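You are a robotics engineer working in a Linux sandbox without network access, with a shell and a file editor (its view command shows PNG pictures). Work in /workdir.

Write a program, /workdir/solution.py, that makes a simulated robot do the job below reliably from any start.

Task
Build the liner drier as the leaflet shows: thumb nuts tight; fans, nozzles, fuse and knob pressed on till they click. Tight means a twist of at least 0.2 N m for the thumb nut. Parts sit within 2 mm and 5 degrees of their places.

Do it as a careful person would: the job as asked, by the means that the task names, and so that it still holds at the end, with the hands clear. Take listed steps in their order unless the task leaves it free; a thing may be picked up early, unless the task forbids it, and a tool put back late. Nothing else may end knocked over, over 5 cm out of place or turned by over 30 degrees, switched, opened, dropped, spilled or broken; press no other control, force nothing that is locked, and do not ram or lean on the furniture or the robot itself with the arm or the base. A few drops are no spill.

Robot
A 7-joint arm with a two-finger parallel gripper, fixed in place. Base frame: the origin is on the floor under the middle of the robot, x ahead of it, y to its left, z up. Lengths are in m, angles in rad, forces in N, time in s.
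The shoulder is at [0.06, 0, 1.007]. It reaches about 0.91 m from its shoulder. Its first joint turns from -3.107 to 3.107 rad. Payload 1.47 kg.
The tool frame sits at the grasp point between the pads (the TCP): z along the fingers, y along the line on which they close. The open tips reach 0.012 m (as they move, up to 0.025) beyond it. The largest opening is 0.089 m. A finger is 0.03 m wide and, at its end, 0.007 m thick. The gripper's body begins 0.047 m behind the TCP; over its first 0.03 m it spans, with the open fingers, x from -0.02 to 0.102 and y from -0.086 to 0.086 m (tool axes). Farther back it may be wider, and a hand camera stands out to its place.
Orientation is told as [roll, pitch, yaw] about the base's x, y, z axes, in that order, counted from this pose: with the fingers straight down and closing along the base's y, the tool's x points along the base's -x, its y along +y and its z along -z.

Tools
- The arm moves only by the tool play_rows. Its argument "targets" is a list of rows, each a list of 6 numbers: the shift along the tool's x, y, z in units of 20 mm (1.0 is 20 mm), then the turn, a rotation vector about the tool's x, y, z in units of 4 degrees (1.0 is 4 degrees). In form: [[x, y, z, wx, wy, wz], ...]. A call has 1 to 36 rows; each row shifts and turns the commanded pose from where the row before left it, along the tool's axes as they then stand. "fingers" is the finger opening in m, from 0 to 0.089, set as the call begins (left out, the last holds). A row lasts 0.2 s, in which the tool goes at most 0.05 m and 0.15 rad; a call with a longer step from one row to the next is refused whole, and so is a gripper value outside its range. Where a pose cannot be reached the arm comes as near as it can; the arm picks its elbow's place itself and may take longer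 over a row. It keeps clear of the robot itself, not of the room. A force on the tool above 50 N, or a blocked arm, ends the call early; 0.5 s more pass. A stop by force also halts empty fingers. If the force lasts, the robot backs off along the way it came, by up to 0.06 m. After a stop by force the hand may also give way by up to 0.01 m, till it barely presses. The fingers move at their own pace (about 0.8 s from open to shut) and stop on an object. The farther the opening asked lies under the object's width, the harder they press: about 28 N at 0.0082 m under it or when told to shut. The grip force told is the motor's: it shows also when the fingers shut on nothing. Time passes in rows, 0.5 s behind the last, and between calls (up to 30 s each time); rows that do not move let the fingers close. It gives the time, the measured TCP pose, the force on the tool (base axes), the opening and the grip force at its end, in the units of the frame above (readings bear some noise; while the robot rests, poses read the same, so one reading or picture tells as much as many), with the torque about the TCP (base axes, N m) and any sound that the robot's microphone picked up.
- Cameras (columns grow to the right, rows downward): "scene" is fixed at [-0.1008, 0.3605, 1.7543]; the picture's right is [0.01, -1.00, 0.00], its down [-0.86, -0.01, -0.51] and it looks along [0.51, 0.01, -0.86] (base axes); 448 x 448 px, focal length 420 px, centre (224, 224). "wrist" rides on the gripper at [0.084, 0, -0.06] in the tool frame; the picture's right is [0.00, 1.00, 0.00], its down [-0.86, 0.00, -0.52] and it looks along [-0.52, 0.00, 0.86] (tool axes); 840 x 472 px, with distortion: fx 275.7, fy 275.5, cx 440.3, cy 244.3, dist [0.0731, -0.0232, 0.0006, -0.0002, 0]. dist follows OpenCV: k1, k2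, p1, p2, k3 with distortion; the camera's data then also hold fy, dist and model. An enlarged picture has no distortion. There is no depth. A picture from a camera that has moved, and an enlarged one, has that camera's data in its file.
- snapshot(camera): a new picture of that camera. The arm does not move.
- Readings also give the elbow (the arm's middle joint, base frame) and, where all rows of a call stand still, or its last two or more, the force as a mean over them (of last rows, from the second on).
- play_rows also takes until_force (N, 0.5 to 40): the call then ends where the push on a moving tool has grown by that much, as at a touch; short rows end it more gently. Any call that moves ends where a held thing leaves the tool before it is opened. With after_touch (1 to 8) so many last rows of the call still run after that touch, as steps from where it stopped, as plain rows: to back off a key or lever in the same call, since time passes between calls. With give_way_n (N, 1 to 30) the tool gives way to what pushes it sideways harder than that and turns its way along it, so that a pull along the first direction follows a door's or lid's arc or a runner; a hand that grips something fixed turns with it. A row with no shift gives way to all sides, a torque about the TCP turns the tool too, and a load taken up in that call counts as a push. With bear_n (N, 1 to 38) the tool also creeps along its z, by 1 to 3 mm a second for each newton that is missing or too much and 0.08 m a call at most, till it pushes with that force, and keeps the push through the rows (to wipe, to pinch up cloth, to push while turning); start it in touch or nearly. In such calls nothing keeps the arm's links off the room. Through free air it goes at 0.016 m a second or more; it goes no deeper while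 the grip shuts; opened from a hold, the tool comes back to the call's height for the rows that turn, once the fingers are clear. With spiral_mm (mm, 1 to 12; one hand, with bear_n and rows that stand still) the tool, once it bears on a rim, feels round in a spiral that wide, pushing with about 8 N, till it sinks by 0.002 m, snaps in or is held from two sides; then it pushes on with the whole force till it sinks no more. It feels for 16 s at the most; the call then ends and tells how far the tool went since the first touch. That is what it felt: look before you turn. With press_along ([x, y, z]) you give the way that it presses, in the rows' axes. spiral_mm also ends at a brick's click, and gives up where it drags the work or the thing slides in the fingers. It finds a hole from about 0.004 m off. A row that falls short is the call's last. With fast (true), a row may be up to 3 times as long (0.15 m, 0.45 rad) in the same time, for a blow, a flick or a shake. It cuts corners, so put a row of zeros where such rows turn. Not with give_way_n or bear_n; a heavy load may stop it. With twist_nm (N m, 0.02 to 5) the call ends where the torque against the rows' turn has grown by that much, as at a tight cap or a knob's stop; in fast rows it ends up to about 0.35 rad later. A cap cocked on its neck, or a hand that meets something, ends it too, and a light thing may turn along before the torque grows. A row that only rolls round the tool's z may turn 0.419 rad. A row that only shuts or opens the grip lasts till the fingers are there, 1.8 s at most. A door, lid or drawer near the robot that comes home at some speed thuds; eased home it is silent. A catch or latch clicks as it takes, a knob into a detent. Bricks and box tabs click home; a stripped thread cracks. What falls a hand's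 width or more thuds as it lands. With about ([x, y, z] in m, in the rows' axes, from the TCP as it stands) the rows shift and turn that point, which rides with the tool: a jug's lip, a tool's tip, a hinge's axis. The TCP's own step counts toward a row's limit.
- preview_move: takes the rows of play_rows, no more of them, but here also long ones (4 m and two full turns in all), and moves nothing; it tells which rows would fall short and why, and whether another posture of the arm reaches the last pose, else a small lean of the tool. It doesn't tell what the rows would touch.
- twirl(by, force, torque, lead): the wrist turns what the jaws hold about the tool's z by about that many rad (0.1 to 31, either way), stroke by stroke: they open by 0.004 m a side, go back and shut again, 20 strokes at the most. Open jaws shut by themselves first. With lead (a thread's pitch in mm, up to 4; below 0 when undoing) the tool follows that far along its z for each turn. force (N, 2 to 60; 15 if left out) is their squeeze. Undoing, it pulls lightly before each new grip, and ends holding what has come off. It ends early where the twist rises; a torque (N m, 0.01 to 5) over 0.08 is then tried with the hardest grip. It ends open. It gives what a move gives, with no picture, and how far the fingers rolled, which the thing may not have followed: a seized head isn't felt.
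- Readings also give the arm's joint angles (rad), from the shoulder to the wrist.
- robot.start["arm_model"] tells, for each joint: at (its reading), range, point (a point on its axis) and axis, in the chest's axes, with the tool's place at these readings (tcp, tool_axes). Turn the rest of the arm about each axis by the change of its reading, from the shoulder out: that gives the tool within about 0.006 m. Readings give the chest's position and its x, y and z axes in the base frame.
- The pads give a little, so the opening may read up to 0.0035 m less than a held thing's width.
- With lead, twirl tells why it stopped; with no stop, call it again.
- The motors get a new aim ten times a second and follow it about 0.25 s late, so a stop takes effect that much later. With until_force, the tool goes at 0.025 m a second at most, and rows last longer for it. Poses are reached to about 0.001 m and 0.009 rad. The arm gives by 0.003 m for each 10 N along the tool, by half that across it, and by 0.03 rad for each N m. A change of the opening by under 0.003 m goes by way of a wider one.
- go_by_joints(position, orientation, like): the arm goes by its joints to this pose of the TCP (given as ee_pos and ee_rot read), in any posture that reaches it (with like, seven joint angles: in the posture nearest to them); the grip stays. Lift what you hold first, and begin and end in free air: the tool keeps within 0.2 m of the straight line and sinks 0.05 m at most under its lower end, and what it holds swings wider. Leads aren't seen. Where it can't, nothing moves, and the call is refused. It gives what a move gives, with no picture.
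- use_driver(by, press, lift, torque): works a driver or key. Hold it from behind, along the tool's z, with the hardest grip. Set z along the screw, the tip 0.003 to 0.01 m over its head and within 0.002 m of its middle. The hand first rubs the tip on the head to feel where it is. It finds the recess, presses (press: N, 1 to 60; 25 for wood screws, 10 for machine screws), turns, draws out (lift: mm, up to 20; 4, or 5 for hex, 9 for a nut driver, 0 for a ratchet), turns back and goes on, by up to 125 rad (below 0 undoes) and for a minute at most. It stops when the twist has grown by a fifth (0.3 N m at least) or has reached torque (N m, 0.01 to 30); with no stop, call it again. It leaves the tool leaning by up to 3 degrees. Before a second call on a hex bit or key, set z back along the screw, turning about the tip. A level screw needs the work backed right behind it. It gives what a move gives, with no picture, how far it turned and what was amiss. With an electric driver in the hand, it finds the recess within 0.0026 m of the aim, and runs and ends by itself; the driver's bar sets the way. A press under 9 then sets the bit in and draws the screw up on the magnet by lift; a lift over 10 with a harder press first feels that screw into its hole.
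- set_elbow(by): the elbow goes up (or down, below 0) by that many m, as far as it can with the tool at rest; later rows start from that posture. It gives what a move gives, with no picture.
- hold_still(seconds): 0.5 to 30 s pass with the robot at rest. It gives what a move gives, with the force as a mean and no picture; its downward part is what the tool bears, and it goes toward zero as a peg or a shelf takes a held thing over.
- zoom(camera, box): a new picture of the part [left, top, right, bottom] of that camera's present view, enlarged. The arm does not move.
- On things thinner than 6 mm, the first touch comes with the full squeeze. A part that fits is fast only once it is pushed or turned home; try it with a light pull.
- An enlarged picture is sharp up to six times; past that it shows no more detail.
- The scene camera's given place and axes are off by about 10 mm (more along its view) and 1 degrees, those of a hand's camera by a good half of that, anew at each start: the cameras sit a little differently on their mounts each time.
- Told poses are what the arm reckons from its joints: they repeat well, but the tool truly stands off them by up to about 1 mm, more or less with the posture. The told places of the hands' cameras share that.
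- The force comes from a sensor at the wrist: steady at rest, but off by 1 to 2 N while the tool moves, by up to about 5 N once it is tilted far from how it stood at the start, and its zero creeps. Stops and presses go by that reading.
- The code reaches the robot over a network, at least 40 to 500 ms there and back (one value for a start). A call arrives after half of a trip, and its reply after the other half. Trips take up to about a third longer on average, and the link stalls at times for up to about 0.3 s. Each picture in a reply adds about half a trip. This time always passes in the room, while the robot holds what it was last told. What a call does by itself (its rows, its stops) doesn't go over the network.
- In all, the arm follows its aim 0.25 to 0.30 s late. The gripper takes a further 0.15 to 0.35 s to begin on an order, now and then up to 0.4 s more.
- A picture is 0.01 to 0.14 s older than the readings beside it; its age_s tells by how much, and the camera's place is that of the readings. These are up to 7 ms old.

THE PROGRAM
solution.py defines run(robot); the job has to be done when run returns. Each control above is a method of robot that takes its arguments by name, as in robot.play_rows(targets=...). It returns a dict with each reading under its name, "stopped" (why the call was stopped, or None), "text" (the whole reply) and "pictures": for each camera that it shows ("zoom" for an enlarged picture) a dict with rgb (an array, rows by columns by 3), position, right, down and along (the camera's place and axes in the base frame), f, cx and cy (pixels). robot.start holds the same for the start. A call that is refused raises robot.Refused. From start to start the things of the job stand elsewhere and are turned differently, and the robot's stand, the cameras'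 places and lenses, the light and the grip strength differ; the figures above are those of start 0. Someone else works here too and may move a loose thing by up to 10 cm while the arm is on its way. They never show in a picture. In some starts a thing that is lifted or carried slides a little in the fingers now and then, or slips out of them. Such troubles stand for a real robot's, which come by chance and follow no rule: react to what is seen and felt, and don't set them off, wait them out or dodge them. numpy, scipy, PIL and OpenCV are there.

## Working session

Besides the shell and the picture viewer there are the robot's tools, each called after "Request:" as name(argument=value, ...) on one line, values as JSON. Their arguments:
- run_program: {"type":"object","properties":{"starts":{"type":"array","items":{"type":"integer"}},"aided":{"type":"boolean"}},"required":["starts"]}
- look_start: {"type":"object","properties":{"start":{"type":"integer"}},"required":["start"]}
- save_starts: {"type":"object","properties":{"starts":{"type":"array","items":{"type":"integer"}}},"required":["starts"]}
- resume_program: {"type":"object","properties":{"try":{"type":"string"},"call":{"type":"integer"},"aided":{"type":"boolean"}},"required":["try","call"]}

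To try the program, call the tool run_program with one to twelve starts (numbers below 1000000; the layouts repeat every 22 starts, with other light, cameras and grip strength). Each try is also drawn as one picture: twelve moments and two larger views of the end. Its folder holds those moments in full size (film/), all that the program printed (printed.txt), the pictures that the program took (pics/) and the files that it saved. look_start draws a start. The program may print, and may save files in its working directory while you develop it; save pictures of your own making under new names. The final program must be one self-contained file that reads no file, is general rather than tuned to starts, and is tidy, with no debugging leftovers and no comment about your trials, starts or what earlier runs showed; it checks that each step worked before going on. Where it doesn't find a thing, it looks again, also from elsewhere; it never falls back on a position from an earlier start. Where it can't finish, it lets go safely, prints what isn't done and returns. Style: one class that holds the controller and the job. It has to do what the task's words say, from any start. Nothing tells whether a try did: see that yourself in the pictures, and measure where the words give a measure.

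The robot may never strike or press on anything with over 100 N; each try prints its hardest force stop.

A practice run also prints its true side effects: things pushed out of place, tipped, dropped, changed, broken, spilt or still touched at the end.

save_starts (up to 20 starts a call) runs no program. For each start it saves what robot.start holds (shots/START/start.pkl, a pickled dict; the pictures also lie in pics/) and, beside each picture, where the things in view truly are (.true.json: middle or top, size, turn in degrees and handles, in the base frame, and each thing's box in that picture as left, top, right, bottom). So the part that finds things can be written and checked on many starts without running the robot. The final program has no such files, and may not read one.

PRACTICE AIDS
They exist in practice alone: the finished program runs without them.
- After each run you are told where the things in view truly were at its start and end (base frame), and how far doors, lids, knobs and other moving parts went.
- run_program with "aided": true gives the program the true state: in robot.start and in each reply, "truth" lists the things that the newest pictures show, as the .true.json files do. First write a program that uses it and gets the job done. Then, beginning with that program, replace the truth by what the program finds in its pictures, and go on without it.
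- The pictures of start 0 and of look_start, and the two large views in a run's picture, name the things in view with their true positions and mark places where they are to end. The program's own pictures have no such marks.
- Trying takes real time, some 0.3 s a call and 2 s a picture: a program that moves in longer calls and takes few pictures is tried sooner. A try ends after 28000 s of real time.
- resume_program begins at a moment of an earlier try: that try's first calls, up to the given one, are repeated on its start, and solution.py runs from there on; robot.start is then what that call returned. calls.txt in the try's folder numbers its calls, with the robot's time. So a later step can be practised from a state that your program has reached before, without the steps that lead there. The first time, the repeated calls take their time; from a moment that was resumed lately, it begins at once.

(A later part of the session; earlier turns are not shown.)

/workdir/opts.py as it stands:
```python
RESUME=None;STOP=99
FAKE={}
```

```bash
cd /workdir; cat src/g_plan.py src/d_arm.py
```

```text
# ---------------------------------------------------------------- planning grips and paths

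def band(width, low, high, half_length=0.0, frame=np.eye(4)):
    """Two faces (mm) that the fingers may close on along the frame's y; on a round part they are mere lines."""
    xs = ticks(-half_length, half_length, 3)
    face = np.array([(x, width / 2, z) for x in xs for z in np.arange(low + 0.25, high, 0.5)])
    across = np.arange(0, max(half_length - 5, 16), 3 if half_length < 20 else 8)
    tips = np.array([(x, 0, z) for x in np.r_[-across[:0:-1], across] for z in np.arange(low - 1.5, high + 6, 1 if high - low < 13 else 3)])
    return Record(width=width * MM, faces=carry(frame, np.array([face, face * [1, -1, 1]]) * MM), tips=carry(frame, tips * MM),
                  axes=frame[:3, :3], share=0.5 / min(len(xs), 4), enough=min(high - low, 18))


BANDS = {"motor": [band(28, 0, 37)], "fan": [band(42, 0, 11)], "duct": [band(54, 24, 66)], "clamp bar": [band(21.7, 0, 8.65, 71)],
         "thumb nut": [band(26, 0, 12)], "knob": [band(26, 0, 12)], "fuse": [band(18, 16, 29)],
         "heater barrel": [band(54, 9, 36)], "nozzle": [band(54, 9, 24)],
         "filter": [band(12, 18, 42, 35), band(70, 12, 42, 4.5, pose(axes=turn(Z * np.pi / 2))), band(42, 0, 12, 35, inv(FILTER_FLAT))]}
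FINGER_GAP, HOVER, CAMERA = 0.0045, 0.05, np.array([0.084, 0, -0.06])


@lru_cache(maxsize=None)
def hand_points(width, opening):
    """Points on the finger tips, on the rest of the fingers and on the hand, as they shut from opening to width."""
    opened = finger_blocks(opening)
    return skin(opened[:2] + finger_blocks(width)[:2], 0.006), skin(opened[2:], 0.008), skin(hand_blocks(opening), 0.014)


def grips(kind, faces, axes):
    """The sound ways to close on a band with the tool's axes so: tool poses in the part's frame, their costs and
    the opening that they need."""
    across, along, depth = np.moveaxis((faces.faces - faces.tips[:, None, None]) @ axes * [1, 1, -1] / MM, -1, 0)
    touch = np.clip(depth / 3, 0, 1) * np.clip((15 - np.abs(across)) / 3, 0, 1) * (depth < 32) + 1e-9
    extent = touch.sum(axis=2).min(axis=1) * faces.share
    aside, middle = (np.average(value, axis=2, weights=touch).mean(axis=1) for value in (across, along))
    origins = faces.tips + np.outer(middle * MM, axes[:, 1]) - axes[:, 2] * tip_reach(faces.width)
    costs = 2 * (1 - np.minimum(extent / faces.enough, 1)) ** 2 + 0.3 * (aside / 15) ** 2
    costs += 0.3 * (1 - np.minimum((depth * touch).max(axis=(1, 2)) / 26, 1)) + (0 if kind.round else 20 * np.abs(faces.tips[:, 0]))
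    origins, costs = origins[extent > 3], costs[extent > 3]
    points = (skin_of(kind.form, 0.005) - origins[:, None]) @ axes
    between = (np.abs(points[..., 0]) < 0.018) & (points[..., 2] < tip_reach(faces.width) + 0.002)
    needed = 2 * (np.abs(points[..., 1]) * between).max(axis=1)
    opening = round(max(np.median(needed) if len(needed) else 0, faces.width) + 2 * FINGER_GAP, 3)
    sound = (needed < opening - FINGER_GAP) & (opening < 0.089)
    for solid in hand_blocks(faces.width):
        sound &= ~np.all((points > solid.low - 0.007) & (points < solid.high + 0.007), axis=2).any(axis=1)
    return np.array([pose(origin, axes) for origin in origins[sound]]), costs[sound], opening


def alike(kind, place, either_way=True):
    """All the poses in which the part would lie just the same, or those that leave the same side up."""
    if kind.round:
        place = place @ pose(axes=turn(Z * np.arctan2(place[2, 1], place[2, 0])))
    spins = [pose(axes=turn(Z * angle)) for angle in rad(np.arange(0, 360, 10 if kind.round else 180))]
    flips = [np.eye(4), pose(Z * kind.form.high[2], OUTWARD)][:1 + (kind.two_sided and either_way)]
    return np.array([place @ flip @ spin for flip in flips for spin in spins])


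def obstacles(site, bodies, ground=None):
    """The height map of the site (or this one) with these bodies on it, bare and widened by four margins."""
    heights = raised(site.fixed if ground is None else ground, site.bench, bodies)
    snug, near = widened(heights, 0.002), widened(heights, 0.006)
    roomy = widened(near, 0.008)
    return Record(bench=site.bench, bare=heights, snug=snug, near=near, roomy=roomy, wide=widened(widened(roomy, 0.016), 0.016))


def lean_cost(fingers):
    lean = angle_between(fingers, -Z)
    return np.where(lean < rad(66), 0.5 * lean + lean ** 2, np.inf)


def arm_strain(maps, tools):
    """How awkward each of the tool poses is for the arm; infinite where it can't be taken."""
    arm = posture(tools)
    links = np.stack([arm.elbow + (arm.wrist - arm.elbow) * share for share in (0, 0.3, 0.6, 0.8, 1)], axis=1)
    able = (links[..., 2] - maps.wide[cells_of(maps.bench, links)]).min(axis=1) > 0.06
    able &= (arm.spare > 0.004) & (arm.span > 0.25) & (np.abs(arm.roll) < ROLL_LIMIT) & (arm.twist < 1.3) & (arm.bend > 0.15)
    able &= norm(tools[:, :2, 3] - SHOULDER[:2], axis=1) > 0.2
    cost = 0.02 * arm.roll ** 2 + 0.3 * arm.twist ** 2 + np.maximum(0.5 - arm.bend, 0) + 15 * np.maximum(0.03 - arm.spare, 0)
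    return np.where(able, cost, np.inf)


def strain(maps, tools, width, opening):
    """How hard it is to bring the hand to each of the tool poses and take it away again; infinite where it can't be done."""
    tips, fingers, hand = hand_points(width, opening)
    sight = ticks(CAMERA - Z * HOVER, Z * 0.015, 0.008)[:-3]

    def over(heights, points, least, penalty=np.inf, back=0.0):
        return lambda stack: np.where(headroom(heights, maps.bench, stack, points - Z * back) > least, 0, penalty)

    cost = np.zeros(len(tools))
    for test in (over(maps.snug, tips, 0.0013), lambda stack: arm_strain(maps, stack), over(maps.near, hand, 0.005),
                 over(maps.snug, fingers, 0.003), over(maps.snug, tips, 0.0013, back=0.02), over(maps.near, hand, 0.005, back=HOVER),
                 lambda stack: 0.3 * (arm_strain(maps, pose(Z * HOVER) @ stack) + arm_strain(maps, stack @ pose(-Z * HOVER))),
                 over(maps.near, tips, 0.0013, 0.3), over(maps.near, fingers, 0.003, 0.3), over(maps.roomy, hand, 0.012, 0.4),
                 over(maps.bare, sight, 0, 0.4)):
        left = np.isfinite(cost)
        if left.any():
            cost[left] += test(tools[left])
    return cost


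def goal_costs(goals, fingers):
    """What each goal costs by itself and by the lean of the fingers, which are given in the part's frame."""
    fingers = goals.poses[:, :3, :3] @ fingers
    lean = angle_between(fingers, -Z)
    return goals.costs + lean_cost(fingers) + np.where(lean <= goals.steepest, 2 * lean * goals.final, np.inf)


def best_goals(maps, goals, poses, width):
    """The cost and pose of the best goal for each of these grips, which all have the same axes."""
    costs = goal_costs(goals, poses[0, :3, 2])
    order = np.argsort(costs)[:max(min(np.isfinite(costs).sum(), 150), 1)]
    tools = (goals.poses[order, None] @ poses).reshape(-1, 4, 4)
    table = costs[order, None] + strain(maps, tools, width, round(width + 2 * FINGER_GAP, 3)).reshape(len(order), -1)
    return table.min(axis=0), goals.poses[order[table.argmin(axis=0)]]


def best_transfer(maps, kind, place, goals, loose):
    """The cheapest way to take a part from its place to one of the goals, or None. A loose grip may close on the
    part askew, and leaves it lying less exactly."""
    starts, options, best = alike(kind, place), [], Record(cost=np.inf)
    skews = product((0, -12, 12, -24, 24), (0,) if kind.round else (0, -15, 15, -30, 30)) if loose else [(0, 0)]
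    for faces, (tip, twist), pitch in product(BANDS[kind.name], skews, rad(np.arange(-180, 180, 10 if loose else 5))):
        axes = faces.axes @ turn(Z * rad(twist)) @ turn(X * rad(tip)) @ turn(Y * pitch) @ OUTWARD
        start_costs = lean_cost(starts[:, :3, :3] @ axes[:, 2]) + (abs(tip) + abs(twist)) / 20
        options.append((start_costs, goal_costs(goals, axes[:, 2]).min(), faces, axes))
    for start_costs, least, faces, axes in sorted(options, key=lambda option: option[0].min() + option[1]):
        able = start_costs + least < best.cost
        poses, costs, opening = grips(kind, faces, axes) if able.any() else ([], None, None)
        if len(poses):
            picks = strain(maps, (starts[able, None] @ poses).reshape(-1, 4, 4), faces.width, opening).reshape(able.sum(), -1)
            picks += start_costs[able, None] + costs
            order = np.argsort(picks.min(axis=0))
            for batch in np.array_split(order, len(order) // 12 + 1):
                if picks[:, batch[0]].min() + least < best.cost:
                    totals, ends = best_goals(maps, goals, poses[batch], faces.width)
                    totals += picks[:, batch].min(axis=0)
                    i = totals.argmin()
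                    if totals[i] < best.cost:
                        best = Record(cost=totals[i], grip=poses[batch[i]], width=faces.width, opening=opening, goal=ends[i],
                                      start=starts[able][picks[:, batch[i]].argmin()], final=goals.final, loose=loose)
    return best if np.isfinite(best.cost) else None


def free_spots(site, maps, count):
    """Points on level stretches of the bench with room round them, well within the arm's reach."""
    x, y = np.meshgrid(*[corner + np.arange(size) * CELL for corner, size in zip(MAP_CORNER, MAP_SIZE)], indexing="ij")
    points = carry(site.bench, np.dstack([x, y, site.bare_floor - site.bench[2, 3]]))
    level = widened(site.bare_floor, 0.036) + widened(-site.bare_floor, 0.036) < 0.001
    room = ndimage.distance_transform_edt((maps.bare < site.bare_floor + 0.002) & (site.bare_floor > BENCH_TOP - 0.01)) * CELL
    radius = norm(points[..., :2] - SHOULDER[:2], axis=-1)
    score = np.where(level & (y < 0.15) & (room > 0.04), np.minimum(room, 0.11), -1) - 0.4 * np.maximum(np.abs(radius - 0.5) - 0.1, 0)
    spots = []
    while len(spots) < count and score.max() > 0:
        spots.append(points[np.unravel_index(score.argmax(), score.shape)])
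        score[norm(points - spots[-1], axis=-1) < 0.08] = -1
    return spots


def spot_goals(site, maps, kind, spots, attitudes):
    """Goals at these spots, for a part that is put down in one of the attitudes at any yaw. A part on its side is
    best left with its axis across the arm's line, and one that is to stand is best not let go aslant."""
    poses, costs = [pose(Z * 9)], [np.inf]
    for attitude in attitudes:
        points = (skin_of(kind.form, 0.008) - kind.form.middle) @ attitude.T
        lying = abs(attitude[2, 2]) < 0.7
        for spot, yaw in product(spots, rad(np.arange(0, 360, 15))):
            spin, outward = turn(Z * (yaw + bearing(spot))), heading(bearing(spot))
            if np.all(maps.near[cells_of(site.bench, points @ spin.T + spot)] < spot[2] + 0.001):
                axes = spin @ attitude
                poses.append(pose(spot - Z * points[:, 2].min() - axes @ kind.form.middle, axes))
                costs.append(2 * (axes[:, 2] @ outward) ** 2 if lying else 3 * norm(axes[:2, 2]))
    return Record(poses=np.array(poses), costs=np.array(costs), steepest=np.pi, final=False)


def stages(site, maps, kind, place, seat):
    """The sets of goals for a part, the best first, each with whether a loose grip will do: its seat; upright at a
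    free spot; the same, though let go aslant; on its side across the arm's line; and as it lies now."""
    yield Record(poses=alike(kind, seat, False), costs=0.0, steepest=rad(4 if kind is NUT else 22), final=True), False
    spots = free_spots(site, maps, 3)
    yield spot_goals(site, maps, kind, spots, [np.eye(3)]), False
    slants = [turn(axis * rad(angle)) for axis in (X, Y) for angle in (-30, -15, 15, 30) if kind.form.high[2] < 0.02]
    yield spot_goals(site, maps, kind, spots, [np.eye(3)] + slants), True
    if kind is not BAR:
        side = turn(X * np.pi / 2)
        sides = [squared(kind, pose(axes=side @ turn(Z * spin)))[:3, :3] for spin in rad(np.arange(0, 360, 10 if kind.round else 180))]
        yield spot_goals(site, maps, kind, spots, sides), True
    if place[2, 2] < -0.7:
        yield spot_goals(site, maps, kind, spots, [OUTWARD]), True


def shoves(site, maps, kind, place):
    """The straight pushes that the part has room for: where each meets it, its way and length, and where it should leave the part."""
    points = skin_of(kind.form, 0.003)
    cloud, centre = carry(place, points), carry(place, kind.form.middle)
    ground, spread = max(site.bare_floor[cells_of(site.bench, cloud)].max(), cloud[:, 2].min()), np.var(cloud[:, :2], axis=0).sum()
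    for way, offset in product(heading(rad(np.arange(0, 360, 20))), (0, -0.03, 0.03, -0.055, 0.055)):
        along, aside = (cloud - centre) @ way, (cloud - centre) @ np.cross(Z, way) - offset
        left, right = (along[np.abs(aside - side) < 0.002].min(initial=1) for side in (-0.004, 0.004))
        if max(left, right) == 1 or abs(left - right) > 0.006:
            continue
        contact, moved = centre + way * (left + right) / 2 + np.cross(Z, way) * offset, place
        contact[2] = cloud[norm((cloud - contact)[:, :2], axis=1) < 0.006, 2].max()
        for count in range(1, 21):
            middle = carry(moved, kind.form.middle)
            lever = np.cross(Z, contact + way * 0.005 * (count - 1) - middle)
            shift = np.linalg.solve(np.eye(3) + np.outer(lever, lever) / spread, way * 0.005)
            moved = pose(middle + shift, turn(Z * (lever @ shift) / spread)) @ pose(-middle) @ moved
            under = maps.bare[cells_of(site.bench, carry(moved, points))]
            if under.max() > ground + 0.002 or under.min() < BENCH_TOP - 0.01:
                break
            if count in (3, 5, 8, 13, 20):
                end = squared(kind, moved)
                drop = carry(end, points)[:, 2].min() - site.bare_floor[cells_of(site.bench, middle)]
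                yield Record(contact=contact, way=way, length=0.005 * count, end=shifted(end, -Z * drop))


def best_shove(site, maps, kind, place):
    """For a part that can't be gripped where it lies: the two ends of a push with shut fingers that should mend that, or None."""
    plain = [(faces.width, grips(kind, faces, faces.axes @ turn(Y * pitch) @ OUTWARD)) for faces in BANDS[kind.name]
             for pitch in rad([0, -12, 12, 180])]
    plain = [(width, poses[np.argsort(costs)[::3]], opening) for width, (poses, costs, opening) in plain if len(poses)]

    def hardship(shove):
        starts = alike(kind, shove.end)[::3 if kind.round else 1]
        costs = np.concatenate([strain(maps, tools, width, opening) + lean_cost(tools[:, :3, 2]) for width, poses, opening in plain
                                for tools in [(starts[:, None] @ poses).reshape(-1, 4, 4)]])
        return min(costs.min(), 4) - 0.3 * np.log1p(np.isfinite(costs).sum()) + 3 * norm((shove.end[:3, 3] - SHOULDER)[:2])

    crowded, tips = obstacles(site, [(kind.form, place)], maps.bare), hand_points(0, 0)[0]
    for shove in sorted(shoves(site, maps, kind, place), key=hardship):
        options = []
        for lean, roll, back in product(rad(np.arange(0, 46, 7.5)), rad(np.arange(-150, 151, 15)), (0.006, 0.014)):
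            axes = tool_from([bearing(shove.contact), 1, 0, 0, -lean, roll])[:3, :3]
            toes = tips @ axes.T
            toes = toes[toes[:, 2] < toes[:, 2].min() + 0.003]
            toe = toes[toes @ shove.way > (toes @ shove.way).max() - 0.003].mean(axis=0) * [1, 1, 0] + Z * toes[:, 2].min()
            options.append([pose(shove.contact - toe + shove.way * length, axes) for length in np.linspace(-back, shove.length, 6)])
        options = np.array(options)
        depth = headroom(maps.snug, site.bench, options.reshape(-1, 4, 4), tips).reshape(len(options), -1).min(axis=1) - 0.002
        options[..., 2, 3] -= np.minimum(depth, 0.012)[:, None]
        options = options[depth > 0.0035]
        if len(options):
            costs = strain(maps, options.reshape(-1, 4, 4), 0, 0).reshape(len(options), -1).max(axis=1)
            costs += strain(crowded, options[:, 0], 0, 0) + lean_cost(options[:, 0, :3, 2])
            if np.isfinite(costs.min()):
                return Record(start=options[costs.argmin(), 0], end=options[costs.argmin(), -1], way=shove.way, result=shove.end)
    return None


def route(maps, start, goal, points):
    """Tool poses that lead from one pose to another, with the points that the tool carries well over everything."""
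    first, change = arm_terms(start), arm_terms(goal) - arm_terms(start)
    change[0] = wrap(change[0])
    length = norm([change[0] * max(first[1], first[1] + change[1]), change[1], change[2]])
    terms = first + np.outer(ticks(0, 1, 1 / (1 + max(length / 0.04, (abs(change[0] + change[5]) + norm(change[3:5])) / 0.12))), change)
    heights = np.maximum(maps.wide, BENCH_TOP + 0.075)
    for _ in range(3):
        path = np.array([within_reach(tool_from(row)) for row in terms])
        needed = ndimage.maximum_filter1d(terms[:, 2] + 0.02 - headroom(heights, maps.bench, path, points), 3)
        needed = np.maximum(needed, terms[:, 2])
        terms[:, 2] = np.minimum(np.maximum.accumulate(needed), np.maximum.accumulate(needed[::-1])[::-1])
    path = [within_reach(tool_from(row)) for row in terms]
    return [path[0], *path, path[-1], goal]


# ---------------------------------------------------------------- the arm

SHOULDER = np.array([0.06, 0, 1.007])
UPPER_ARM, FOREARM, FOREARM_BEND, WRIST_OFFSET, HAND_LENGTH = 0.2977, 0.3511, 0.2225, 0.076, 0.247
DOWN = np.diag([-1.0, 1, -1])
OUTWARD = np.diag([1.0, -1, -1])
ROLL_LIMIT = 2.65


def bearing(points):
    return np.arctan2(points[..., 1], points[..., 0] - SHOULDER[0])


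def arm_terms(tool):
    """A tool pose as seen along the arm: bearing, radius, height, lean (two numbers) and roll. With no roll
    the camera faces away from the robot; joint 7 ends shortly before it faces the robot."""
    origin = tool[:3, 3]
    local = turn(-Z * bearing(origin)) @ tool[:3, :3]
    lean = swing(-Z, local[:, 2])
    side, joint = lean.T @ local[:, 0], posture(tool[None]).roll[0]
    return np.r_[bearing(origin), np.hypot(*(origin - SHOULDER)[:2]), origin[2], turn_of(lean)[:2],
                 joint + wrap(np.arctan2(side[1], side[0]) - joint)]


def tool_from(terms):
    angle, radius, height, lean_x, lean_y, roll = terms
    return pose(heading(angle) * radius + [SHOULDER[0], 0, height],
                turn(Z * angle) @ turn([lean_x, lean_y, 0]) @ turn(Z * roll) @ OUTWARD)


def posture(tools):
    """How the arm would stand, elbow up, for a stack of tool poses: its elbow and wrist, the length it has to
    spare, and the angles of joints 5, 6 and 7."""
    origin, fingers, camera_side = tools[:, :3, 3], tools[:, :3, 2], tools[:, :3, 0]
    neck = origin - HAND_LENGTH * fingers
    forearm = unit(neck - SHOULDER) + 0.3 * Z
    for _ in range(6):
        offset = unit(forearm - fingers * np.sum(forearm * fingers, axis=1, keepdims=True))
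        wrist = neck - WRIST_OFFSET * offset
        span, way = norm(wrist - SHOULDER, axis=1, keepdims=True), unit(wrist - SHOULDER)
        level = unit(np.cross(way, Z))
        along = np.clip((UPPER_ARM ** 2 - FOREARM ** 2 + span ** 2) / (2 * span), -UPPER_ARM, UPPER_ARM)
        elbow = SHOULDER + way * along + np.cross(level, way) * np.sqrt(UPPER_ARM ** 2 - along ** 2)
        link = unit(wrist - elbow)
        forearm = link * np.cos(FOREARM_BEND) - np.cross(level, link) * np.sin(FOREARM_BEND)
    hinge = np.cross(offset, fingers)
    return Record(elbow=elbow, wrist=wrist, span=span[:, 0], spare=UPPER_ARM + FOREARM - span[:, 0],
                  twist=angle_between(hinge, -level), bend=angle_between(forearm, fingers),
                  roll=np.arctan2(np.sum(hinge * camera_side, axis=1), np.sum(offset * camera_side, axis=1)))


def elbow_up_joints(tool):
    """Roughly the joint angles of the posture that posture() describes."""
    arm = posture(tool[None])
    elbow, wrist = arm.elbow[0] - SHOULDER, arm.wrist[0] - SHOULDER
    around = np.arctan2(wrist[1], wrist[0])
    return [around, np.arctan2(elbow @ heading(around), elbow[2]) - 0.177, 0.0,
            angle_between(elbow, wrist - elbow) + 0.4, 0.0, arm.bend[0], -arm_terms(tool)[5]]


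def within_reach(tool):
    """The pose, drawn in toward the robot as far as the arm needs."""
    for _ in range(60):
        if posture(tool[None]).spare[0] > 0.004:
            break
        tool = shifted(tool, -0.004 * heading(bearing(tool[:3, 3])))
    return tool
```

```bash
cd /workdir; cat S R; cat hooks.py hooks2.py; ./S 020_start33 2>/dev/null | head -150; ls runs | tail -20
```

```text
#!/bin/bash
# S run : one-line-per-step summary of what is unusual
for R in /workdir/runs/${1}*; do echo "## $(basename $R)"; python3 - $R <<'P'
import re,sys
out=[];cur='';last=None
for l in open(sys.argv[1]+'/log.txt'):
    l=l.strip(); t=None
    if l.startswith('=== step'): p=l.split(); out.append(cur); cur='[%s %s @%s]'%(p[2],p[3][:3],p[p.index('call')+1]); continue
    if l.startswith('plan'):
        m=re.match(r'plan (\S+) (final )?(loose )?.* r(\S+) lean (\d+)',l); t='plan none' if not m else None if m[2] and float(m[1])<1 else 'plan%s%s r%s l%s'%(m[1],'L'*bool(m[3]),m[4],m[5])
    elif l.startswith('#'):
        if 'twirl' in l: t='tw'+('!' if 'torque asked' in l else ' '+l.split('|')[1][:60] if l.count('|') and l.split('|')[1] else '')
        elif 'bear_n' in l:
            f=re.search(r'mF\[(.*?)\]',l); f=[round(float(x)) for x in f[1].split(',')] if f else ''
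            st=l.split('|')[1] if '|' in l else ''
            t=('sp' if 'spiral' in l else 'b'+re.search(r'bear_n=(\d+)',l)[1]+str(f).replace(' ',''))+('*' if 'snap' in l else '')+('' if 'sank' in st or not st else '<'+st[:70]+'>')
        elif 'until_force' in l and 'snap' in l: t='touch*'
        else: t=l.split()[0]+' '+' '.join(l.split('|')[1:])[:130]
    elif re.match(r'(locate|base|seat|parts|grip|inspect HOME|cal)',l): pass
    else: t=l[:150]
    if t: cur+=' '+t+';'
out.append(cur); print(' '.join(o for o in out if ';' in o))
P
done
#!/bin/bash
# R run from to : full log between two call numbers
awk -v a=$2 -v b=$3 '/^#/{n=substr($1,2)+0} n>=a&&n<=b' /workdir/runs/${1}*/full.txt | sed 's/ T\[.*//' | cut -c1-170 | head -${4:-60}


# ======== DEV HOOKS
import pickle, time, os, sys
from PIL import Image
np.set_printoptions(precision=2, suppress=True, linewidth=200)
exec(open('/workdir/opts.py').read())
def mm(v): return (np.array(v) * 1000).round(2)
_print = print
def print(*a):
    _print(*a); say('!!', *a)
class Proxy:
    def __init__(s, r, n=0): s.r, s.n, s.start, s.Refused = r, n, r.start, r.Refused
    def __getattr__(s, name):
        def call(**k):
            s.n += 1
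            rep = getattr(s.r, name)(**k)
            if name not in ('zoom', 'snapshot'):
                extra = {a: b for a, b in rep.items() if a not in ('stopped', 'text', 'time_s', 'ee_pos', 'ee_rot', 'wrist_force', 'wrist_torque', 'grip_width', 'grasp_force', 'joint angles', 'elbow', 'chest position', 'chest axes', 'pictures', 'truth', 'mean force', *[a for a in rep if a.startswith(('stopped in', 'hardest press', 'stops so far', 'the tool went'))], "joints allow a turn about the tool's z of")}
                opts = ' '.join('%s=%.3g' % (a, b) for a, b in k.items() if np.isscalar(b))
                loose = [l for l in rep['text'].split('\n') if l.split(':')[0] not in rep and not l.startswith('stopped') and l.strip()]
                key = name == 'twirl' or 'bear_n' in k or (extra and name != 'set_elbow') or rep['stopped'] or loose
                line = '#%d %s %s n%d p%s F%s w%.1f' % (s.n, name[:5], opts, len(k.get('targets', ())), mm(rep['ee_pos']).round(1), np.array(rep['wrist_force']), rep['grip_width'] * 1000)
                if key: line += ' mF%s |%s|%s|%s' % (rep.get('mean force', ''), (rep['stopped'] or '').split('; the comm')[0].replace('stopped in ', '').replace('the force on the tool changed by as much as was asked', 'touch'), extra or '', loose or '')
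                if key and not (name == 'play_rows' and 'until_force' in k and 'heard' not in rep and 'touch' in line): LOG.write(squeeze(line) + '\n'); LOG.flush()
                FULL.write(squeeze(line) + ' t%.1f T%s q%s\n' % (rep['time_s'], np.array(rep['wrist_torque']), np.array(rep['joint angles']))); FULL.flush()
            return rep
        return call
LOG, FULL = open('log.txt', 'w'), open('full.txt', 'w')
import re
def squeeze(t): return re.sub(r'\|+$', '', re.sub(r'\[ +', '[', re.sub(r' +', ' ', t))).replace('it sank and bears again, or is held from two sides', 'sank')
def say(*a):
    t = squeeze(' '.join(map(str, a)))
    LOG.write(t + '\n'); LOG.flush(); FULL.write('   ' + t + '\n')
def rel(a, b):
    d = inv(a) @ b
    return '%s %s' % (mm(d[:3, 3]), np.degrees(turn_of(d)).round(1))
def wrap_method(name, before=None, after=None):
    f = getattr(Builder, name)
    def g(self, *a, **k):
        c = before(self, *a, **k) if before else None
        r = f(self, *a, **k)
        if after: after(self, r, c, *a, **k)
        return r
    setattr(Builder, name, g)
def overlay(self, view, bodies, tag):
    im = view.rgb.copy()
    for form, place in bodies:
        e = visible_edges(form, place, view)
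        for p in project(view, carry(place, e[:, :3]))[0]: cv2.circle(im, (int(p[0] * 16), int(p[1] * 16)), 20, (255, 0, 255), -1, cv2.LINE_AA, 4)
    Image.fromarray(im).save('o%04d_%s.jpg' % (self.robot.n, tag), quality=88)
exec(open('/workdir/hooks2.py').read())
KN = {k.name: k for k in KINDS}
def freeze(self, i):
    st = dict(tall=[p for f, p in self.site.tall], i=i, n=self.robot.n, lens=self.lens, mount=self.mount, correction=self.correction, cast=self.cast,
              site=(self.site.bench, self.site.bare_floor.astype(np.float16) * 0 if 0 else self.site.bare_floor, self.site.bare_fixed, self.site.base),
              loose=[(p.kind.name, p.pose) for p in self.loose], seated=len(self.seated))
    import gzip
    pickle.dump(st, gzip.open('state%02d.pkl' % i, 'wb', 1))
def thaw(robot, path):
    import gzip
    st = pickle.load(gzip.open(path))
    robot.start = dict(robot.start, pictures=dict(wrist=st['lens']))
    if 'ee_pos' not in robot.start: robot.start.update(robot.r.hold_still(seconds=0.5), pictures=dict(wrist=st['lens'])); robot.n += 1
    b = Builder(robot); b.mount, b.correction, b.cast = st['mount'], st['correction'], st['cast']
    b.site = Record(bench=st['site'][0], bare_floor=st['site'][1], bare_fixed=st['site'][2]); stand_base(b.site, st['site'][3]); b.site.tall = [(f, p) for (f, _), p in zip((LEAFLET, POLISHER), st.get('tall', []))]
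    b.loose = [Record(kind=KN[k], pose=p, share=0) for k, p in st['loose']]; b.seated = STEPS[:st['i']]
    b.remap(); robot.n += st['n']
    return b, st['i']
def _do_before(self, job):
    i = [j is job for j in STEPS].index(True)
    if i >= STOP: raise SystemExit_()
    freeze(self, i); say('=== step', i, job.kind.name, 'call', self.robot.n, 'cpu %.0f' % time.process_time())
class SystemExit_(BaseException): pass
wrap_method('do', _do_before)
def run(robot):
    robot = Proxy(robot)
    try:
        if RESUME:
            b, i = thaw(robot, RESUME)
            b.survey = lambda: None
            do = b.do; b.do = lambda j: None if any(j is k for k in STEPS[:i]) else do(j)
            b.build()
        else:
            Builder(robot).build()
    except SystemExit_:
        pass
    say('end cpu %.0f' % time.process_time())
wrap_method('calibrate', None, lambda s, r, c, *a: say('cal', rel(np.eye(4), r.error), 'views', r.views, 'base', mm(r.base[:3, 3]), r.base[2, :2] * 1000))
wrap_method('survey', None, lambda s, r, c: say('parts', [(p.kind.name[:4], round(float(p.share), 2)) for p in s.loose]))
wrap_method('plan', None, lambda s, p, c, job: say('plan none') if not p else say('plan %.2f' % p.cost, 'final' * p.final, 'loose' * p.loose, 'grip', mm(p.grip[:3, 3]).round(), np.degrees(turn_of(p.grip @ pose(axes=OUTWARD))).round(), 'r%.2f' % arm_terms(p.start @ p.grip)[1], 'lean %d' % np.degrees(angle_between((p.start @ p.grip)[:3, 2], -Z))))
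def _loc(s, r, c, part, views):
    say('locate' if r else 'MOVED', 'share %.2f' % best_fit.share, rel(c, part.pose), 'tilt %.1f' % np.degrees(angle_between(part.pose[:3, 2], Z)))
    overlay(s, views[-1], [(part.kind.form, part.pose)], 'loc')
wrap_method('locate', lambda s, part, views: part.pose, _loc)
_look = Builder.look
def _lk(s, pts):
    s.last_view = _look(s, pts); return s.last_view
Builder.look = _lk
def _mg(s, r, c, *a):
    d, t = mm((r.pose - inv(c))[:3, 3]).round(1), np.degrees(turn_of(r.pose @ c)).round(1)
    say('SLID' if np.abs(d).max() > 2.5 or np.abs(t).max() > 4 or r.share < 0.4 else 'grip', 'share %.2f' % r.share, d, t)
    overlay(s, s.last_view, [(s.held.kind.form, s.tool @ r.pose)], 'grip')
wrap_method('measure_grip', lambda s, *a: s.held.grip, _mg)
def _mb(s, r, c, views, b):
    say('base', rel(c, r))
wrap_method('measure_base', lambda s, v, b: s.site.base, _mb)
wrap_method('line_up', None, lambda s, r, c, job, local: say('seat', rel(s.site.base @ local, r), 'tool at seat', mm((r @ s.held.grip)[:3, 3])))
def _ins(s, r, c, job, views, g):
    say('inspect', 'HOME' if r.home else 'NOT', job.kind.name[:4], 'share %.2f' % r.share, rel(s.site.base @ job.seat, r.pose) if not r.home else mm((inv(s.site.base @ job.seat) @ r.pose)[:3, 3]).round(1), 'tilt %.1f' % np.degrees(angle_between(r.pose[:3, 2], Z)))
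    overlay(s, views[-1], [(job.kind.form, r.pose)], 'insp')
wrap_method('inspect', None, _ins)
wrap_method('insert', None, lambda s, r, c, *a: None if r else say('INSERT FAILED at call', s.robot.n))
wrap_method('put_down', None, lambda s, r, c, *a: say('put down', s.robot.n))
wrap_method('shove', None, lambda s, r, c, *a: say('shoved', s.robot.n))
wrap_method('scan', None, lambda s, r, c, *a: say('scan', s.robot.n))
def _rv(s, r, c, *a):
    gone = [p.kind.name for p in c if not any(p is q for q in s.loose)]; new = [(p.kind.name, round(float(p.share), 2), mm(p.pose[:3, 3]).round().tolist(), round(np.degrees(angle_between(p.pose[:3, 2], Z)))) for p in s.loose if not any(p is q for q in c)]
    if c and (gone or new or not s.all_found()):
        say('review', s.robot.n, 'gone', gone, 'new', new, 'missing', [k for k, v in s.missing().items() if v])
        overlay(s, a[0][-1], s.bodies(), 'rev')
wrap_method('review', lambda s, *a: list(s.loose), _rv)
wrap_method('make_fast', lambda s, *a: say('MAKE FAST', s.robot.n))
_fit0 = fit
def fit(form, *a, **k):
    r = _fit0(form, *a, **k)
    if form is BASE: fit.base_share = r.share
    return r
def _mb2(s, r, c, *a):
    if fit.base_share < 0.5: say('LOW base share %.2f' % fit.base_share)
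wrap_method('measure_base', None, _mb2)
wrap_method('refind_base', lambda s: say('REFIND BASE', s.robot.n))
# ---- fault injection: FAKE = {step: ('drop', fraction) | ('nopress',) | ('halfscrew',)}
def fake(s, what):
    f = FAKE.get(len(s.seated))
    return f if f and f[0] == what else None
_travel = Builder.travel
def _tv(s, goal, opening=None):
    f = s.held and fake(s, 'drop')
    if f:
        del FAKE[len(s.seated)]
        path = route(s.maps, s.tool, within_reach(goal), s.load_points())
        s.play(path[:max(int(len(path) * f[1]), 1)])
        if len(f) > 2: s.play([shifted(s.tool, np.array(f[2]))])
        say('FAKE DROP at', mm(s.held_body()[1][:3, 3]), 'base frame', mm(carry(inv(s.site.base), s.held_body()[1][:3, 3])))
        s.set_fingers(s.width + 0.02); s.set_fingers(0); s.check_hold()
    return _travel(s, goal, opening)
Builder.travel = _tv
_press = Builder.press
def _pr(s, force, **k):
    if s.held and fake(s, 'nopress'): return say('FAKE no press')
    return _press(s, force, **k)
Builder.press = _pr
_screw = Builder.screw
def _sc(s, torque):
    if fake(s, 'halfscrew'):
        del FAKE[len(s.seated)]; say('FAKE half screw')
        s.note(s.robot.twirl(by=12, force=15, torque=torque, lead=NUT_PITCH)); s.fast = False
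        return
    return _screw(s, torque)
Builder.screw = _sc
_bf0 = best_fit
def best_fit(*a, **k):
    r = _bf0(*a, **k); best_fit.share = r.share
    return r
_fa0 = find_astray
def find_astray(site, kind, *a):
    r = _fa0(site, kind, *a)
    say('ASTRAY', kind.name, r and ('%.2f' % r.share, mm(carry(inv(site.base), r.pose[:3, 3])).round().tolist(), round(np.degrees(angle_between(r.pose[:3, 2], Z)))))
    return r
## 020_start33
 scan 19; [2 fan @74] touch*; b8[-2,0,8]; [3 fan @100] sp*; b8[-2,0,7]; [7 thu @195] plan1.56 r0.75 l14; put down 211; tw; tw; tw!; [8 thu @240] plan3.63 r0.65 l13; !! thumb nut: the part has slipped out of the fingers; review 253 gone [] new [('thumb nut', 0.57, [698.0, -225.0, 740.0], 0)] missing []; plan1.84 r0.67 l9; put down 269; sp; tw; tw; tw; tw; tw; tw; MAKE FAST 299; #300  {'out of reach, approached as far as the arm can': 'row 7 (row 7: joint 7 at its end (1 is at the shoulder); short by 0.0 m and 0; !! thumb nut: the arm didn't get where it was sent; MAKE FAST 305; tw; tw; tw; tw; tw; tw; MAKE FAST 316; #317  {'out of reach, approached as far as the arm can': 'row 8 (row 8: joint 7 at its end (1 is at the shoulder); short by 0.0 m and 0; !! thumb nut: the arm didn't get where it was sent; MAKE FAST 322; tw; tw; tw; tw; tw; tw; MAKE FAST 333; #334  {'out of reach, approached as far as the arm can': 'row 8 (row 8: joint 7 at its end (1 is at the shoulder); short by 0.0 m and 0; !! thumb nut: the arm didn't get where it was sent; MAKE FAST 339; tw; tw; tw; tw; tw; tw; MAKE FAST 350; #351  {'out of reach, approached as far as the arm can': 'row 8 (row 8: joint 7 at its end (1 is at the shoulder); short by 0.0 m and 0; !! thumb nut: the arm didn't get where it was sent; MAKE FAST 356; tw; tw; tw; tw; tw; tw; MAKE FAST 367; #368  {'out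 of reach, approached as far as the arm can': 'row 8 (row 8: joint 7 at its end (1 is at the shoulder); short by 0.0 m and 0; !! thumb nut: the arm didn't get where it was sent; MAKE FAST 373; tw; tw; tw; tw; tw; tw; MAKE FAST 384; #385  {'out of reach, approached as far as the arm can': 'row 8 (row 8: joint 7 at its end (1 is at the shoulder); short by 0.0 m and 0; !! thumb nut: the arm didn't get where it was sent; MAKE FAST 390; tw; tw; tw; tw; tw; tw; MAKE FAST 401; #402  {'out of reach, approached as far as the arm can': 'row 8 (row 8: joint 7 at its end (1 is at the shoulder); short by 0.0 m and 0; !! thumb nut: the arm didn't get where it was sent; MAKE FAST 407; tw; tw; tw; tw; tw; tw; MAKE FAST 418; #419  {'out of reach, approached as far as the arm can': 'row 8 (row 8: joint 7 at its end (1 is at the shoulder); short by 0.001 m and; !! thumb nut: the arm didn't get where it was sent; MAKE FAST 424; tw; tw; tw; tw; tw; tw; MAKE FAST 435; #436  {'out of reach, approached as far as the arm can': 'row 8 (row 8: joint 7 at its end (1 is at the shoulder); short by 0.0 m and 0; !! thumb nut: the arm didn't get where it was sent; MAKE FAST 441; tw; tw; tw; tw; tw; tw; MAKE FAST 452; #453  {'out of reach, approached as far as the arm can': 'row 8 (row 8: joint 7 at its end (1 is at the shoulder); short by 0.0 m and 0; !! thumb nut: the arm didn't get where it was sent; MAKE FAST 458; tw; tw; tw; tw; tw the grip shut on nothing; MAKE FAST 469; tw; tw; tw; tw; tw; tw; [9 kno @480] #481  {'out of reach, approached as far as the arm can': 'row 9 (row 9: joint 7 at its end (1 is at the shoulder); short by 0.009 m and; #482  {'out of reach, approached as far as the arm can': 'row 1 (row 1: joint 7 at its end (1 is at the shoulder); short by 0.013 m and; !! knob: the arm didn't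 get where it was sent; sp*; b8[-2,0,7]; [10 fus @509] b8[-3,0,6]; b12[-2,0,10]; b16[-2,0,14]*; [11 fil @538] plan3.57 r0.51 l24; plan4.75 r0.51 l24; SLID share 0.29 [-4.8 0.1 -4. ] [-0.8 -12.6 -0.7]; #553 row 1: the held thing left the tool; !! filter: the part has slipped out of the fingers; review 557 gone [] new [('filter', 0.69, [484.0, 364.0, 756.0], 94)] missing []; plan3.85 r0.55 l20; SLID share 0.75 [-1.4 -0.1 8.1] [-0.1 20.5 -0.3]; !! filter: the part has swung in the fingers; put down 575; MOVED share 0.03 [0. 0. 0.] [0. -0. -0.] tilt 0.0; review 582 gone [] new [('filter', 0.7, [539.0, -97.0, 745.0], 71)] missing []; plan3.77 r0.50 l55; sp; [13 hea @629] LOW base share 0.48; sp; [14 noz @655] sp*; b8[-3,0,7]; [15 noz @682] plan1.16 r0.70 l6; sp*; b8[-2,-1,6]; inspect NOT duct share 0.82 [-0.21 -0.9 2.1 ] [-0.6 -0.7 -0.2] tilt 0.9; inspect NOT heat share 0.32 [-0.51 -0.32 -4.52] [-1.3 0.8 -0.1] tilt 1.5; !! All parts of the liner drier are in place.; !! Not heard to click or felt to be tight: thumb nut.; end cpu 103;
011_start19
011_start3
011_start4
011_start5
011_start6
012_start9
013_start9
014_start31
015_start9
016_start0
016_start10
017_start15
017_start19
017_start8
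018_start30
019_start24
020_start23
020_start29
020_start33
020_start38
```

```bash
cd /workdir; cat src/b_models.py; cat src/e_map.py
```

```text
# ---------------------------------------------------------------- the kit, the bench and the hand

BENCH_TOP, BOARD_THICKNESS, BASE_HEIGHT = 0.74, 0.008, 0.045
WELLS, STUDS, FUSE_HOLE, KNOB_SHAFT, SLOT = (-100, 100), (-26, 26), (-35, -58), (35, -58), (0, 60)


def pin(radius, height, at):
    return turned([(0, 0.12), (radius, 0.12), (radius, height - 1.1), (radius - 1, height), (0, height)], (*at, 0))


SLAB = shape(block((-144.8, 144.8), (-79.8, 79.8), (-17.7, 0)))
BASE = shape(*SLAB.solids,
             *[turned([(23, 0.12), (23, 6.7), (19, 7.8), (19, 0.12)], (x, 0, 0)) for x in WELLS],
             *[pin(3, 26.2, (x, 0)) for x in STUDS], pin(3, 12.1, KNOB_SHAFT),
             marks=[circle(14.4, (x, 0, 0)) for x in WELLS]
             + [circle(5.4, (*FUSE_HOLE, 0)), rectangle((-35.65, 35.65), (53.35, 66.65), 0)])
HOLLOWS = shape(*[pin(14.4, 2, (x, 0)) for x in WELLS], pin(5.4, 2, FUSE_HOLE), block((-35.65, 35.65), (53.35, 66.65), (0, 2)))

BOARD = shape(block((-124.5, 124.5), (-134.5, 134.5), (0.12, 8)))
BOARD_SPACING = 0.61


def kind(name, count, form, crown, colour=None, patches=(), two_sided=False):
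    """One kind of part, upright on z = 0 as it is built in. Its crown is the outline that shows best from above;
    its patches are samples of the faces that have its colour."""
    patches = np.vstack([np.empty((0, 9)), *patches])
    return Record(name=name, count=count, form=form, crown=crown, colour=colour, patches=patches, two_sided=two_sided,
                  round=form.solids[0].profile is not None, mark=patches[:, :3].mean(axis=0) if len(patches) else form.middle)


def rings(height, *radii, out=(0, 1)):
    return np.vstack([circle(radius, Z * height, out) for radius in radii])


def belts(*corners):
    return np.vstack([circle(radius, Z * height, (1, 0)) for radius, height in corners])


def window(x, z):
    corners = np.array([(-x, 6, z), (x, 6, z), (x, 6, 42 - z), (-x, 6, 42 - z)])
    return np.vstack([line(corners[i - 1] * [1, y, 1], corners[i] * [1, y, 1], Y * y) for i in range(4) for y in (-1, 1)])


HUE_ANGLES = {"red": 1, "orange": -43, "yellow": -83, "teal": 174, "blue": 121}
MOTOR = kind("motor", 2, shape(turned([(0, 0), (14, 0), (14, 24), (14, 34), (14, 37), (13, 38), (2, 38), (2, 49.2),
                                       (1.2, 50), (0, 50)])), rings(38, 13.5), "blue", [belts((14, 28), (14, 30))])
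FAN = kind("fan", 2, shape(turned([(21, 0), (21, 11), (19, 11), (19, 0)]),
                           turned([(0, 0), (8, 0), (8, 12.4), (6, 16), (0, 16)])), rings(11, 21, 19, 8))
DUCT = kind("duct", 2, shape(turned([(33, 0), (33, 3.2), (27, 3.2), (27, 66), (24.2, 66), (24.2, 0)])), rings(66, 27, 24.2), "black")
BAR = kind("clamp bar", 1, shape(block((-71.4, 71.4), (-10.85, 10.85), (0, 8.65)), marks=[circle(3.5, (x, 0, 8.65)) for x in STUDS]),
           rectangle((-71.4, 71.4), (-10.85, 10.85), 8.65), two_sided=True)
NUT = kind("thumb nut", 2, shape(turned([(13.1, 0), (13.25, 11), (12.3, 12), (4.1, 12), (3.3, 11.2), (3.3, 0)]), marks=[rings(12, 4.05)]),
           rings(12, 12.9, 3.8), "yellow", [rings(12, 8), rings(0, 8, out=(0, -1))], two_sided=True)
KNOB = kind("knob", 1, shape(turned([(0, 0), (13, 0), (13, 12), (12.75, 12), (12.75, 15.3), (11.25, 17), (0, 17)]), marks=[rings(0, 3.1, out=(0, -1))]),
            rings(16, 12.5), "yellow", [rings(17, 1, 2, 3)])
FUSE = kind("fuse", 1, shape(turned([(0, 0), (5, 0), (5, 16), (9, 16), (9, 28.8), (7.8, 30), (0, 30)])),
            rings(29, 8.7), "red", [rings(30, 5), belts((9, 19), (9, 25))])
FILTER = kind("filter", 1, shape(block((-35, 35), (-6, 6), (0, 42)), marks=[window(30, 6)]),
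              rectangle((-35, 35), (-21, 21), 12), "blue", [window(32.5, 3)], two_sided=True)
BARREL = kind("heater barrel", 2, shape(turned([(23, 0), (23, 9), (27, 9), (27, 26), (27, 36), (23.5, 36), (23.5, 26), (19, 26), (19, 0)])),
              rings(36, 27, 23.5), "orange", [rings(36, 25.2), belts((27, 14), (27, 21), (27, 31))])
NOZZLE = kind("nozzle", 2, shape(turned([(23, 0), (23, 9), (27, 9), (27, 24), (17, 58.8), (13.4, 58.8), (20, 24), (20, 0)]),
                                 bulk=[turned([(0, 58), (15, 58), (11, 65), (4, 69), (0, 69)])]),
              rings(58.8, 17, 13.4), "teal", [belts((27, 16)), rings(33, 24.5, out=(3, 1)), rings(47, 20.5, out=(3, 1))])
RING = kind("spare ring", 1, shape(turned([(10.6, 0), (10.6, 10), (6.4, 10), (6.4, 0)])), rings(10, 10.6, 6.4), "black", [rings(10, 8.5)], two_sided=True)
KINDS = DUCT, BARREL, NOZZLE, FILTER, BAR, FAN, NUT, KNOB, FUSE, RING, MOTOR
NOZZLE_SAG = rad(16)
FILTER_FLAT = pose([0, 0.021, 0.006], turn(X * np.pi / 2))

# The bench's frame has x along the front edge and y toward the back. What stands along the back is kept clear of.
TABLE_CORNER = np.array([-0.46, -0.2])
TABLE = shape(block((298, 397), (165, 264), (0.12, 7)),
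              marks=[line((x, -200, 0), (x + 290, -200, 0), spacing=8) for x in (-460, -170, 120, 410)]
              + [line((-460, -200, 0), (-460, 180, 0), spacing=6)])
LEAFLET = shape(block((-456, -35), (0, 4), (0, 345))), pose([0, 0.195, 0.005], turn(-X * rad(28)))
POLISHER = shape(block((-65, 65), (-61, 61), (0.12, 47)), block((33, 57), (-66, -61), (8, 26)),
                 turned([(0, 47), (34, 47), (34, 50.4), (25.5, 60), (25.5, 101), (16, 101), (16, 126), (0, 126)])), pose([0.2, 0.24, 0])
BACK_ROW = shape(block((-25, 105), (265, 365), (0, 32)), turned([(0, 0), (27, 0), (27, 28), (0, 28)], (347, 215, 0)),
                 block((486, 1100), (85, 222), (0, 5)), *[block((x - 8, x + 8), (215, 280), (0, 13)) for x in (490, 558, 625)],
                 block((400, 1100), (295, 380), (0, 160)), block((-460, 1100), (380, 480), (0, 600)))


def tip_reach(width):
    """How far the finger tips stand beyond the TCP at this opening."""
    return np.sqrt(0.055 ** 2 - (width / 2 - 0.009) ** 2) - 0.030


def finger_blocks(width):
    half, tip = width / 2 / MM, tip_reach(width) / MM
    steps = ((0, 7, 17.5, 0, 15.5), (0, 13.5, 40, 17.5, 15.5), (0, 22, 50, 40, 16), (4, 34, 70, 50, 16))
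    return [block((-x, x), (side * (half + inner), side * (half + outer)), (tip - back, tip - front))
            for inner, outer, back, front, x in steps for side in (-1, 1)]


def hand_blocks(width):
    knuckles = max(width / 2 / MM + 42, 62)
    return [block((-21, 21), (-52, 52), (-80, -47)), block((-16, 16), (-knuckles, knuckles), (-95, -47)),
            block((-38, 38), (-55, 55), (-135, -80)), block((-52, -20), (-18, 18), (-110, -62)),
            block((66, 108), (-16, 16), (-85, -47)), block((30, 70), (-8, 8), (-115, -72)),
            block((-45, 45), (-45, 45), (-290, -135))]


# ---------------------------------------------------------------- the height map of the bench

CELL, MAP_CORNER, MAP_SIZE = 0.002, np.array([-0.8, -0.5]), (900, 480)


def ticks(start, end, spacing):
    return np.linspace(start, end, int(np.ceil(norm(np.subtract(end, start)) / spacing)) + 1)


def skin(solids, spacing):
    """Points spread over the outside of solids. Turned ones are taken as closed at both ends."""
    clouds = []
    for solid in solids:
        if solid.profile is None:
            for axis in range(3):
                spans = [(a, b) if i == axis else ticks(a, b, spacing) for i, (a, b) in enumerate(zip(solid.low, solid.high))]
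                clouds.append(np.stack(np.meshgrid(*spans), axis=-1).reshape(-1, 3))
        else:
            corners = np.vstack([[0, solid.low[2]], solid.profile[:solid.profile[:, 1].argmax() + 1], [0, solid.high[2]]])
            for radius, height in np.vstack([ticks(a, b, spacing) for a, b in zip(corners, corners[1:])]):
                clouds.append(heading(ticks(0, 2 * np.pi, spacing / max(radius, 1e-6))) * radius + Z * height + solid.at)
    return np.vstack(clouds)


def skin_of(form, spacing):
    if spacing not in form.skins:
        form.skins[spacing] = skin(form.whole, spacing)
    return form.skins[spacing]


def cells_of(bench, points):
    flat = (points[..., :2] - bench[:2, 3]) @ bench[:2, :2]
    index = np.clip(np.rint((flat - MAP_CORNER) / CELL).astype(int), 0, np.subtract(MAP_SIZE, 1))
    return index[..., 0], index[..., 1]


def raised(heights, bench, bodies):
    """The height map with these (shape, pose) bodies added."""
    heights = heights.copy()
    for form, place in bodies:
        points = carry(place, skin_of(form, 0.7 * CELL))
        np.maximum.at(heights, cells_of(bench, points), points[:, 2].astype(np.float32))
    return heights


def widened(heights, margin):
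    size = 2 * int(round(margin / CELL)) + 1
    return cv2.dilate(heights, cv2.getStructuringElement(cv2.MORPH_ELLIPSE, (size, size)))


def headroom(heights, bench, tools, points):
    """For each of a stack of poses, how far the lowest of the points that it carries stays over the map."""
    local = inv(bench) @ tools
    local[:, :2, 3] -= MAP_CORNER - CELL / 2
    local[:, :2] /= CELL
    local[:, 2, 3] += bench[2, 3]
    x, y, z = (local[:, :3].astype(np.float32) @ np.c_[points, np.ones(len(points))].T.astype(np.float32)).transpose(1, 0, 2)
    under = heights[np.clip(x.astype(int), 0, MAP_SIZE[0] - 1), np.clip(y.astype(int), 0, MAP_SIZE[1] - 1)]
    return (z - under).min(axis=1)


def survey_site(views, guess):
    """The bench's frame with two height maps: the floor that parts lie on, and all that is fixed."""
    flat = (0.02, 0.02, 1e-5, 1e-4, 1e-4, 1)
    starts = level_guesses(views, guess, (-0.1, 0.1), (-0.1, 0.1), TABLE.edges[TABLE.edges[:, 2] < 0.2 * MM][::2],
                           rad(np.arange(-8, 8.1, 0.5)), 3, 0.004)
    bench = max((fit(TABLE, start, views, (8, 4, 2, 1), flat) for start in starts + [guess]), key=lambda r: r.share).pose
    bench = pose([*bench[:2, 3], guess[2, 3]], turn(Z * np.arctan2(bench[1, 0], bench[0, 0])))
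    x, y = np.meshgrid(*[corner + np.arange(size) * CELL for corner, size in zip(MAP_CORNER, MAP_SIZE)], indexing="ij")
    floor = np.where((x > TABLE_CORNER[0]) & (y > TABLE_CORNER[1]), bench[2, 3], bench[2, 3] - 0.1).astype(np.float32)
    low = [(TABLE, bench)]
    for side in (-0.5 * BOARD_SPACING, 0.5 * BOARD_SPACING):
        starts = level_guesses(views, bench, (side - 0.12, side + 0.12), (-0.12, 0.12), rectangle((-124.5, 124.5), (-134.5, 134.5), 8)[::2],
                               rad(np.arange(-10, 10.1, 1)), 1, 0.004)
        low += [(BOARD, fit(BOARD, start, views, (4, 2, 1), flat).pose) for start in starts]
    tall = [(form, fit(form, bench @ place, views, (12, 8, 4, 2, 1), flat).pose) for form, place in (LEAFLET, POLISHER)]
    floor = raised(floor, bench, low)
    fixed = raised(floor, bench, tall)
    for solid in BACK_ROW.solids:
        within = (x >= solid.low[0]) & (x <= solid.high[0]) & (y >= solid.low[1]) & (y <= solid.high[1])
        fixed[within] = np.maximum(fixed[within], bench[2, 3] + solid.high[2])
    return Record(bench=bench, bare_floor=floor, bare_fixed=fixed, tall=tall)


def stand_base(site, base, seated=()):
    """Adds the base to the site's maps. A loose part rests no lower than the floor and no higher than the brim."""
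    floor = raised(site.bare_floor, site.bench, [(SLAB, base)])
    hollow = raised(np.zeros_like(floor), site.bench, [(HOLLOWS, base)]) > 0
    site.floor = -widened(-floor - hollow * np.float32(SLAB.low[2]), 0.004)
    site.brim = widened(raised(floor, site.bench, [(BASE, base), *seated]), 0.004)
    site.base, site.fixed = base, raised(site.bare_fixed, site.bench, [(BASE, base)])
```

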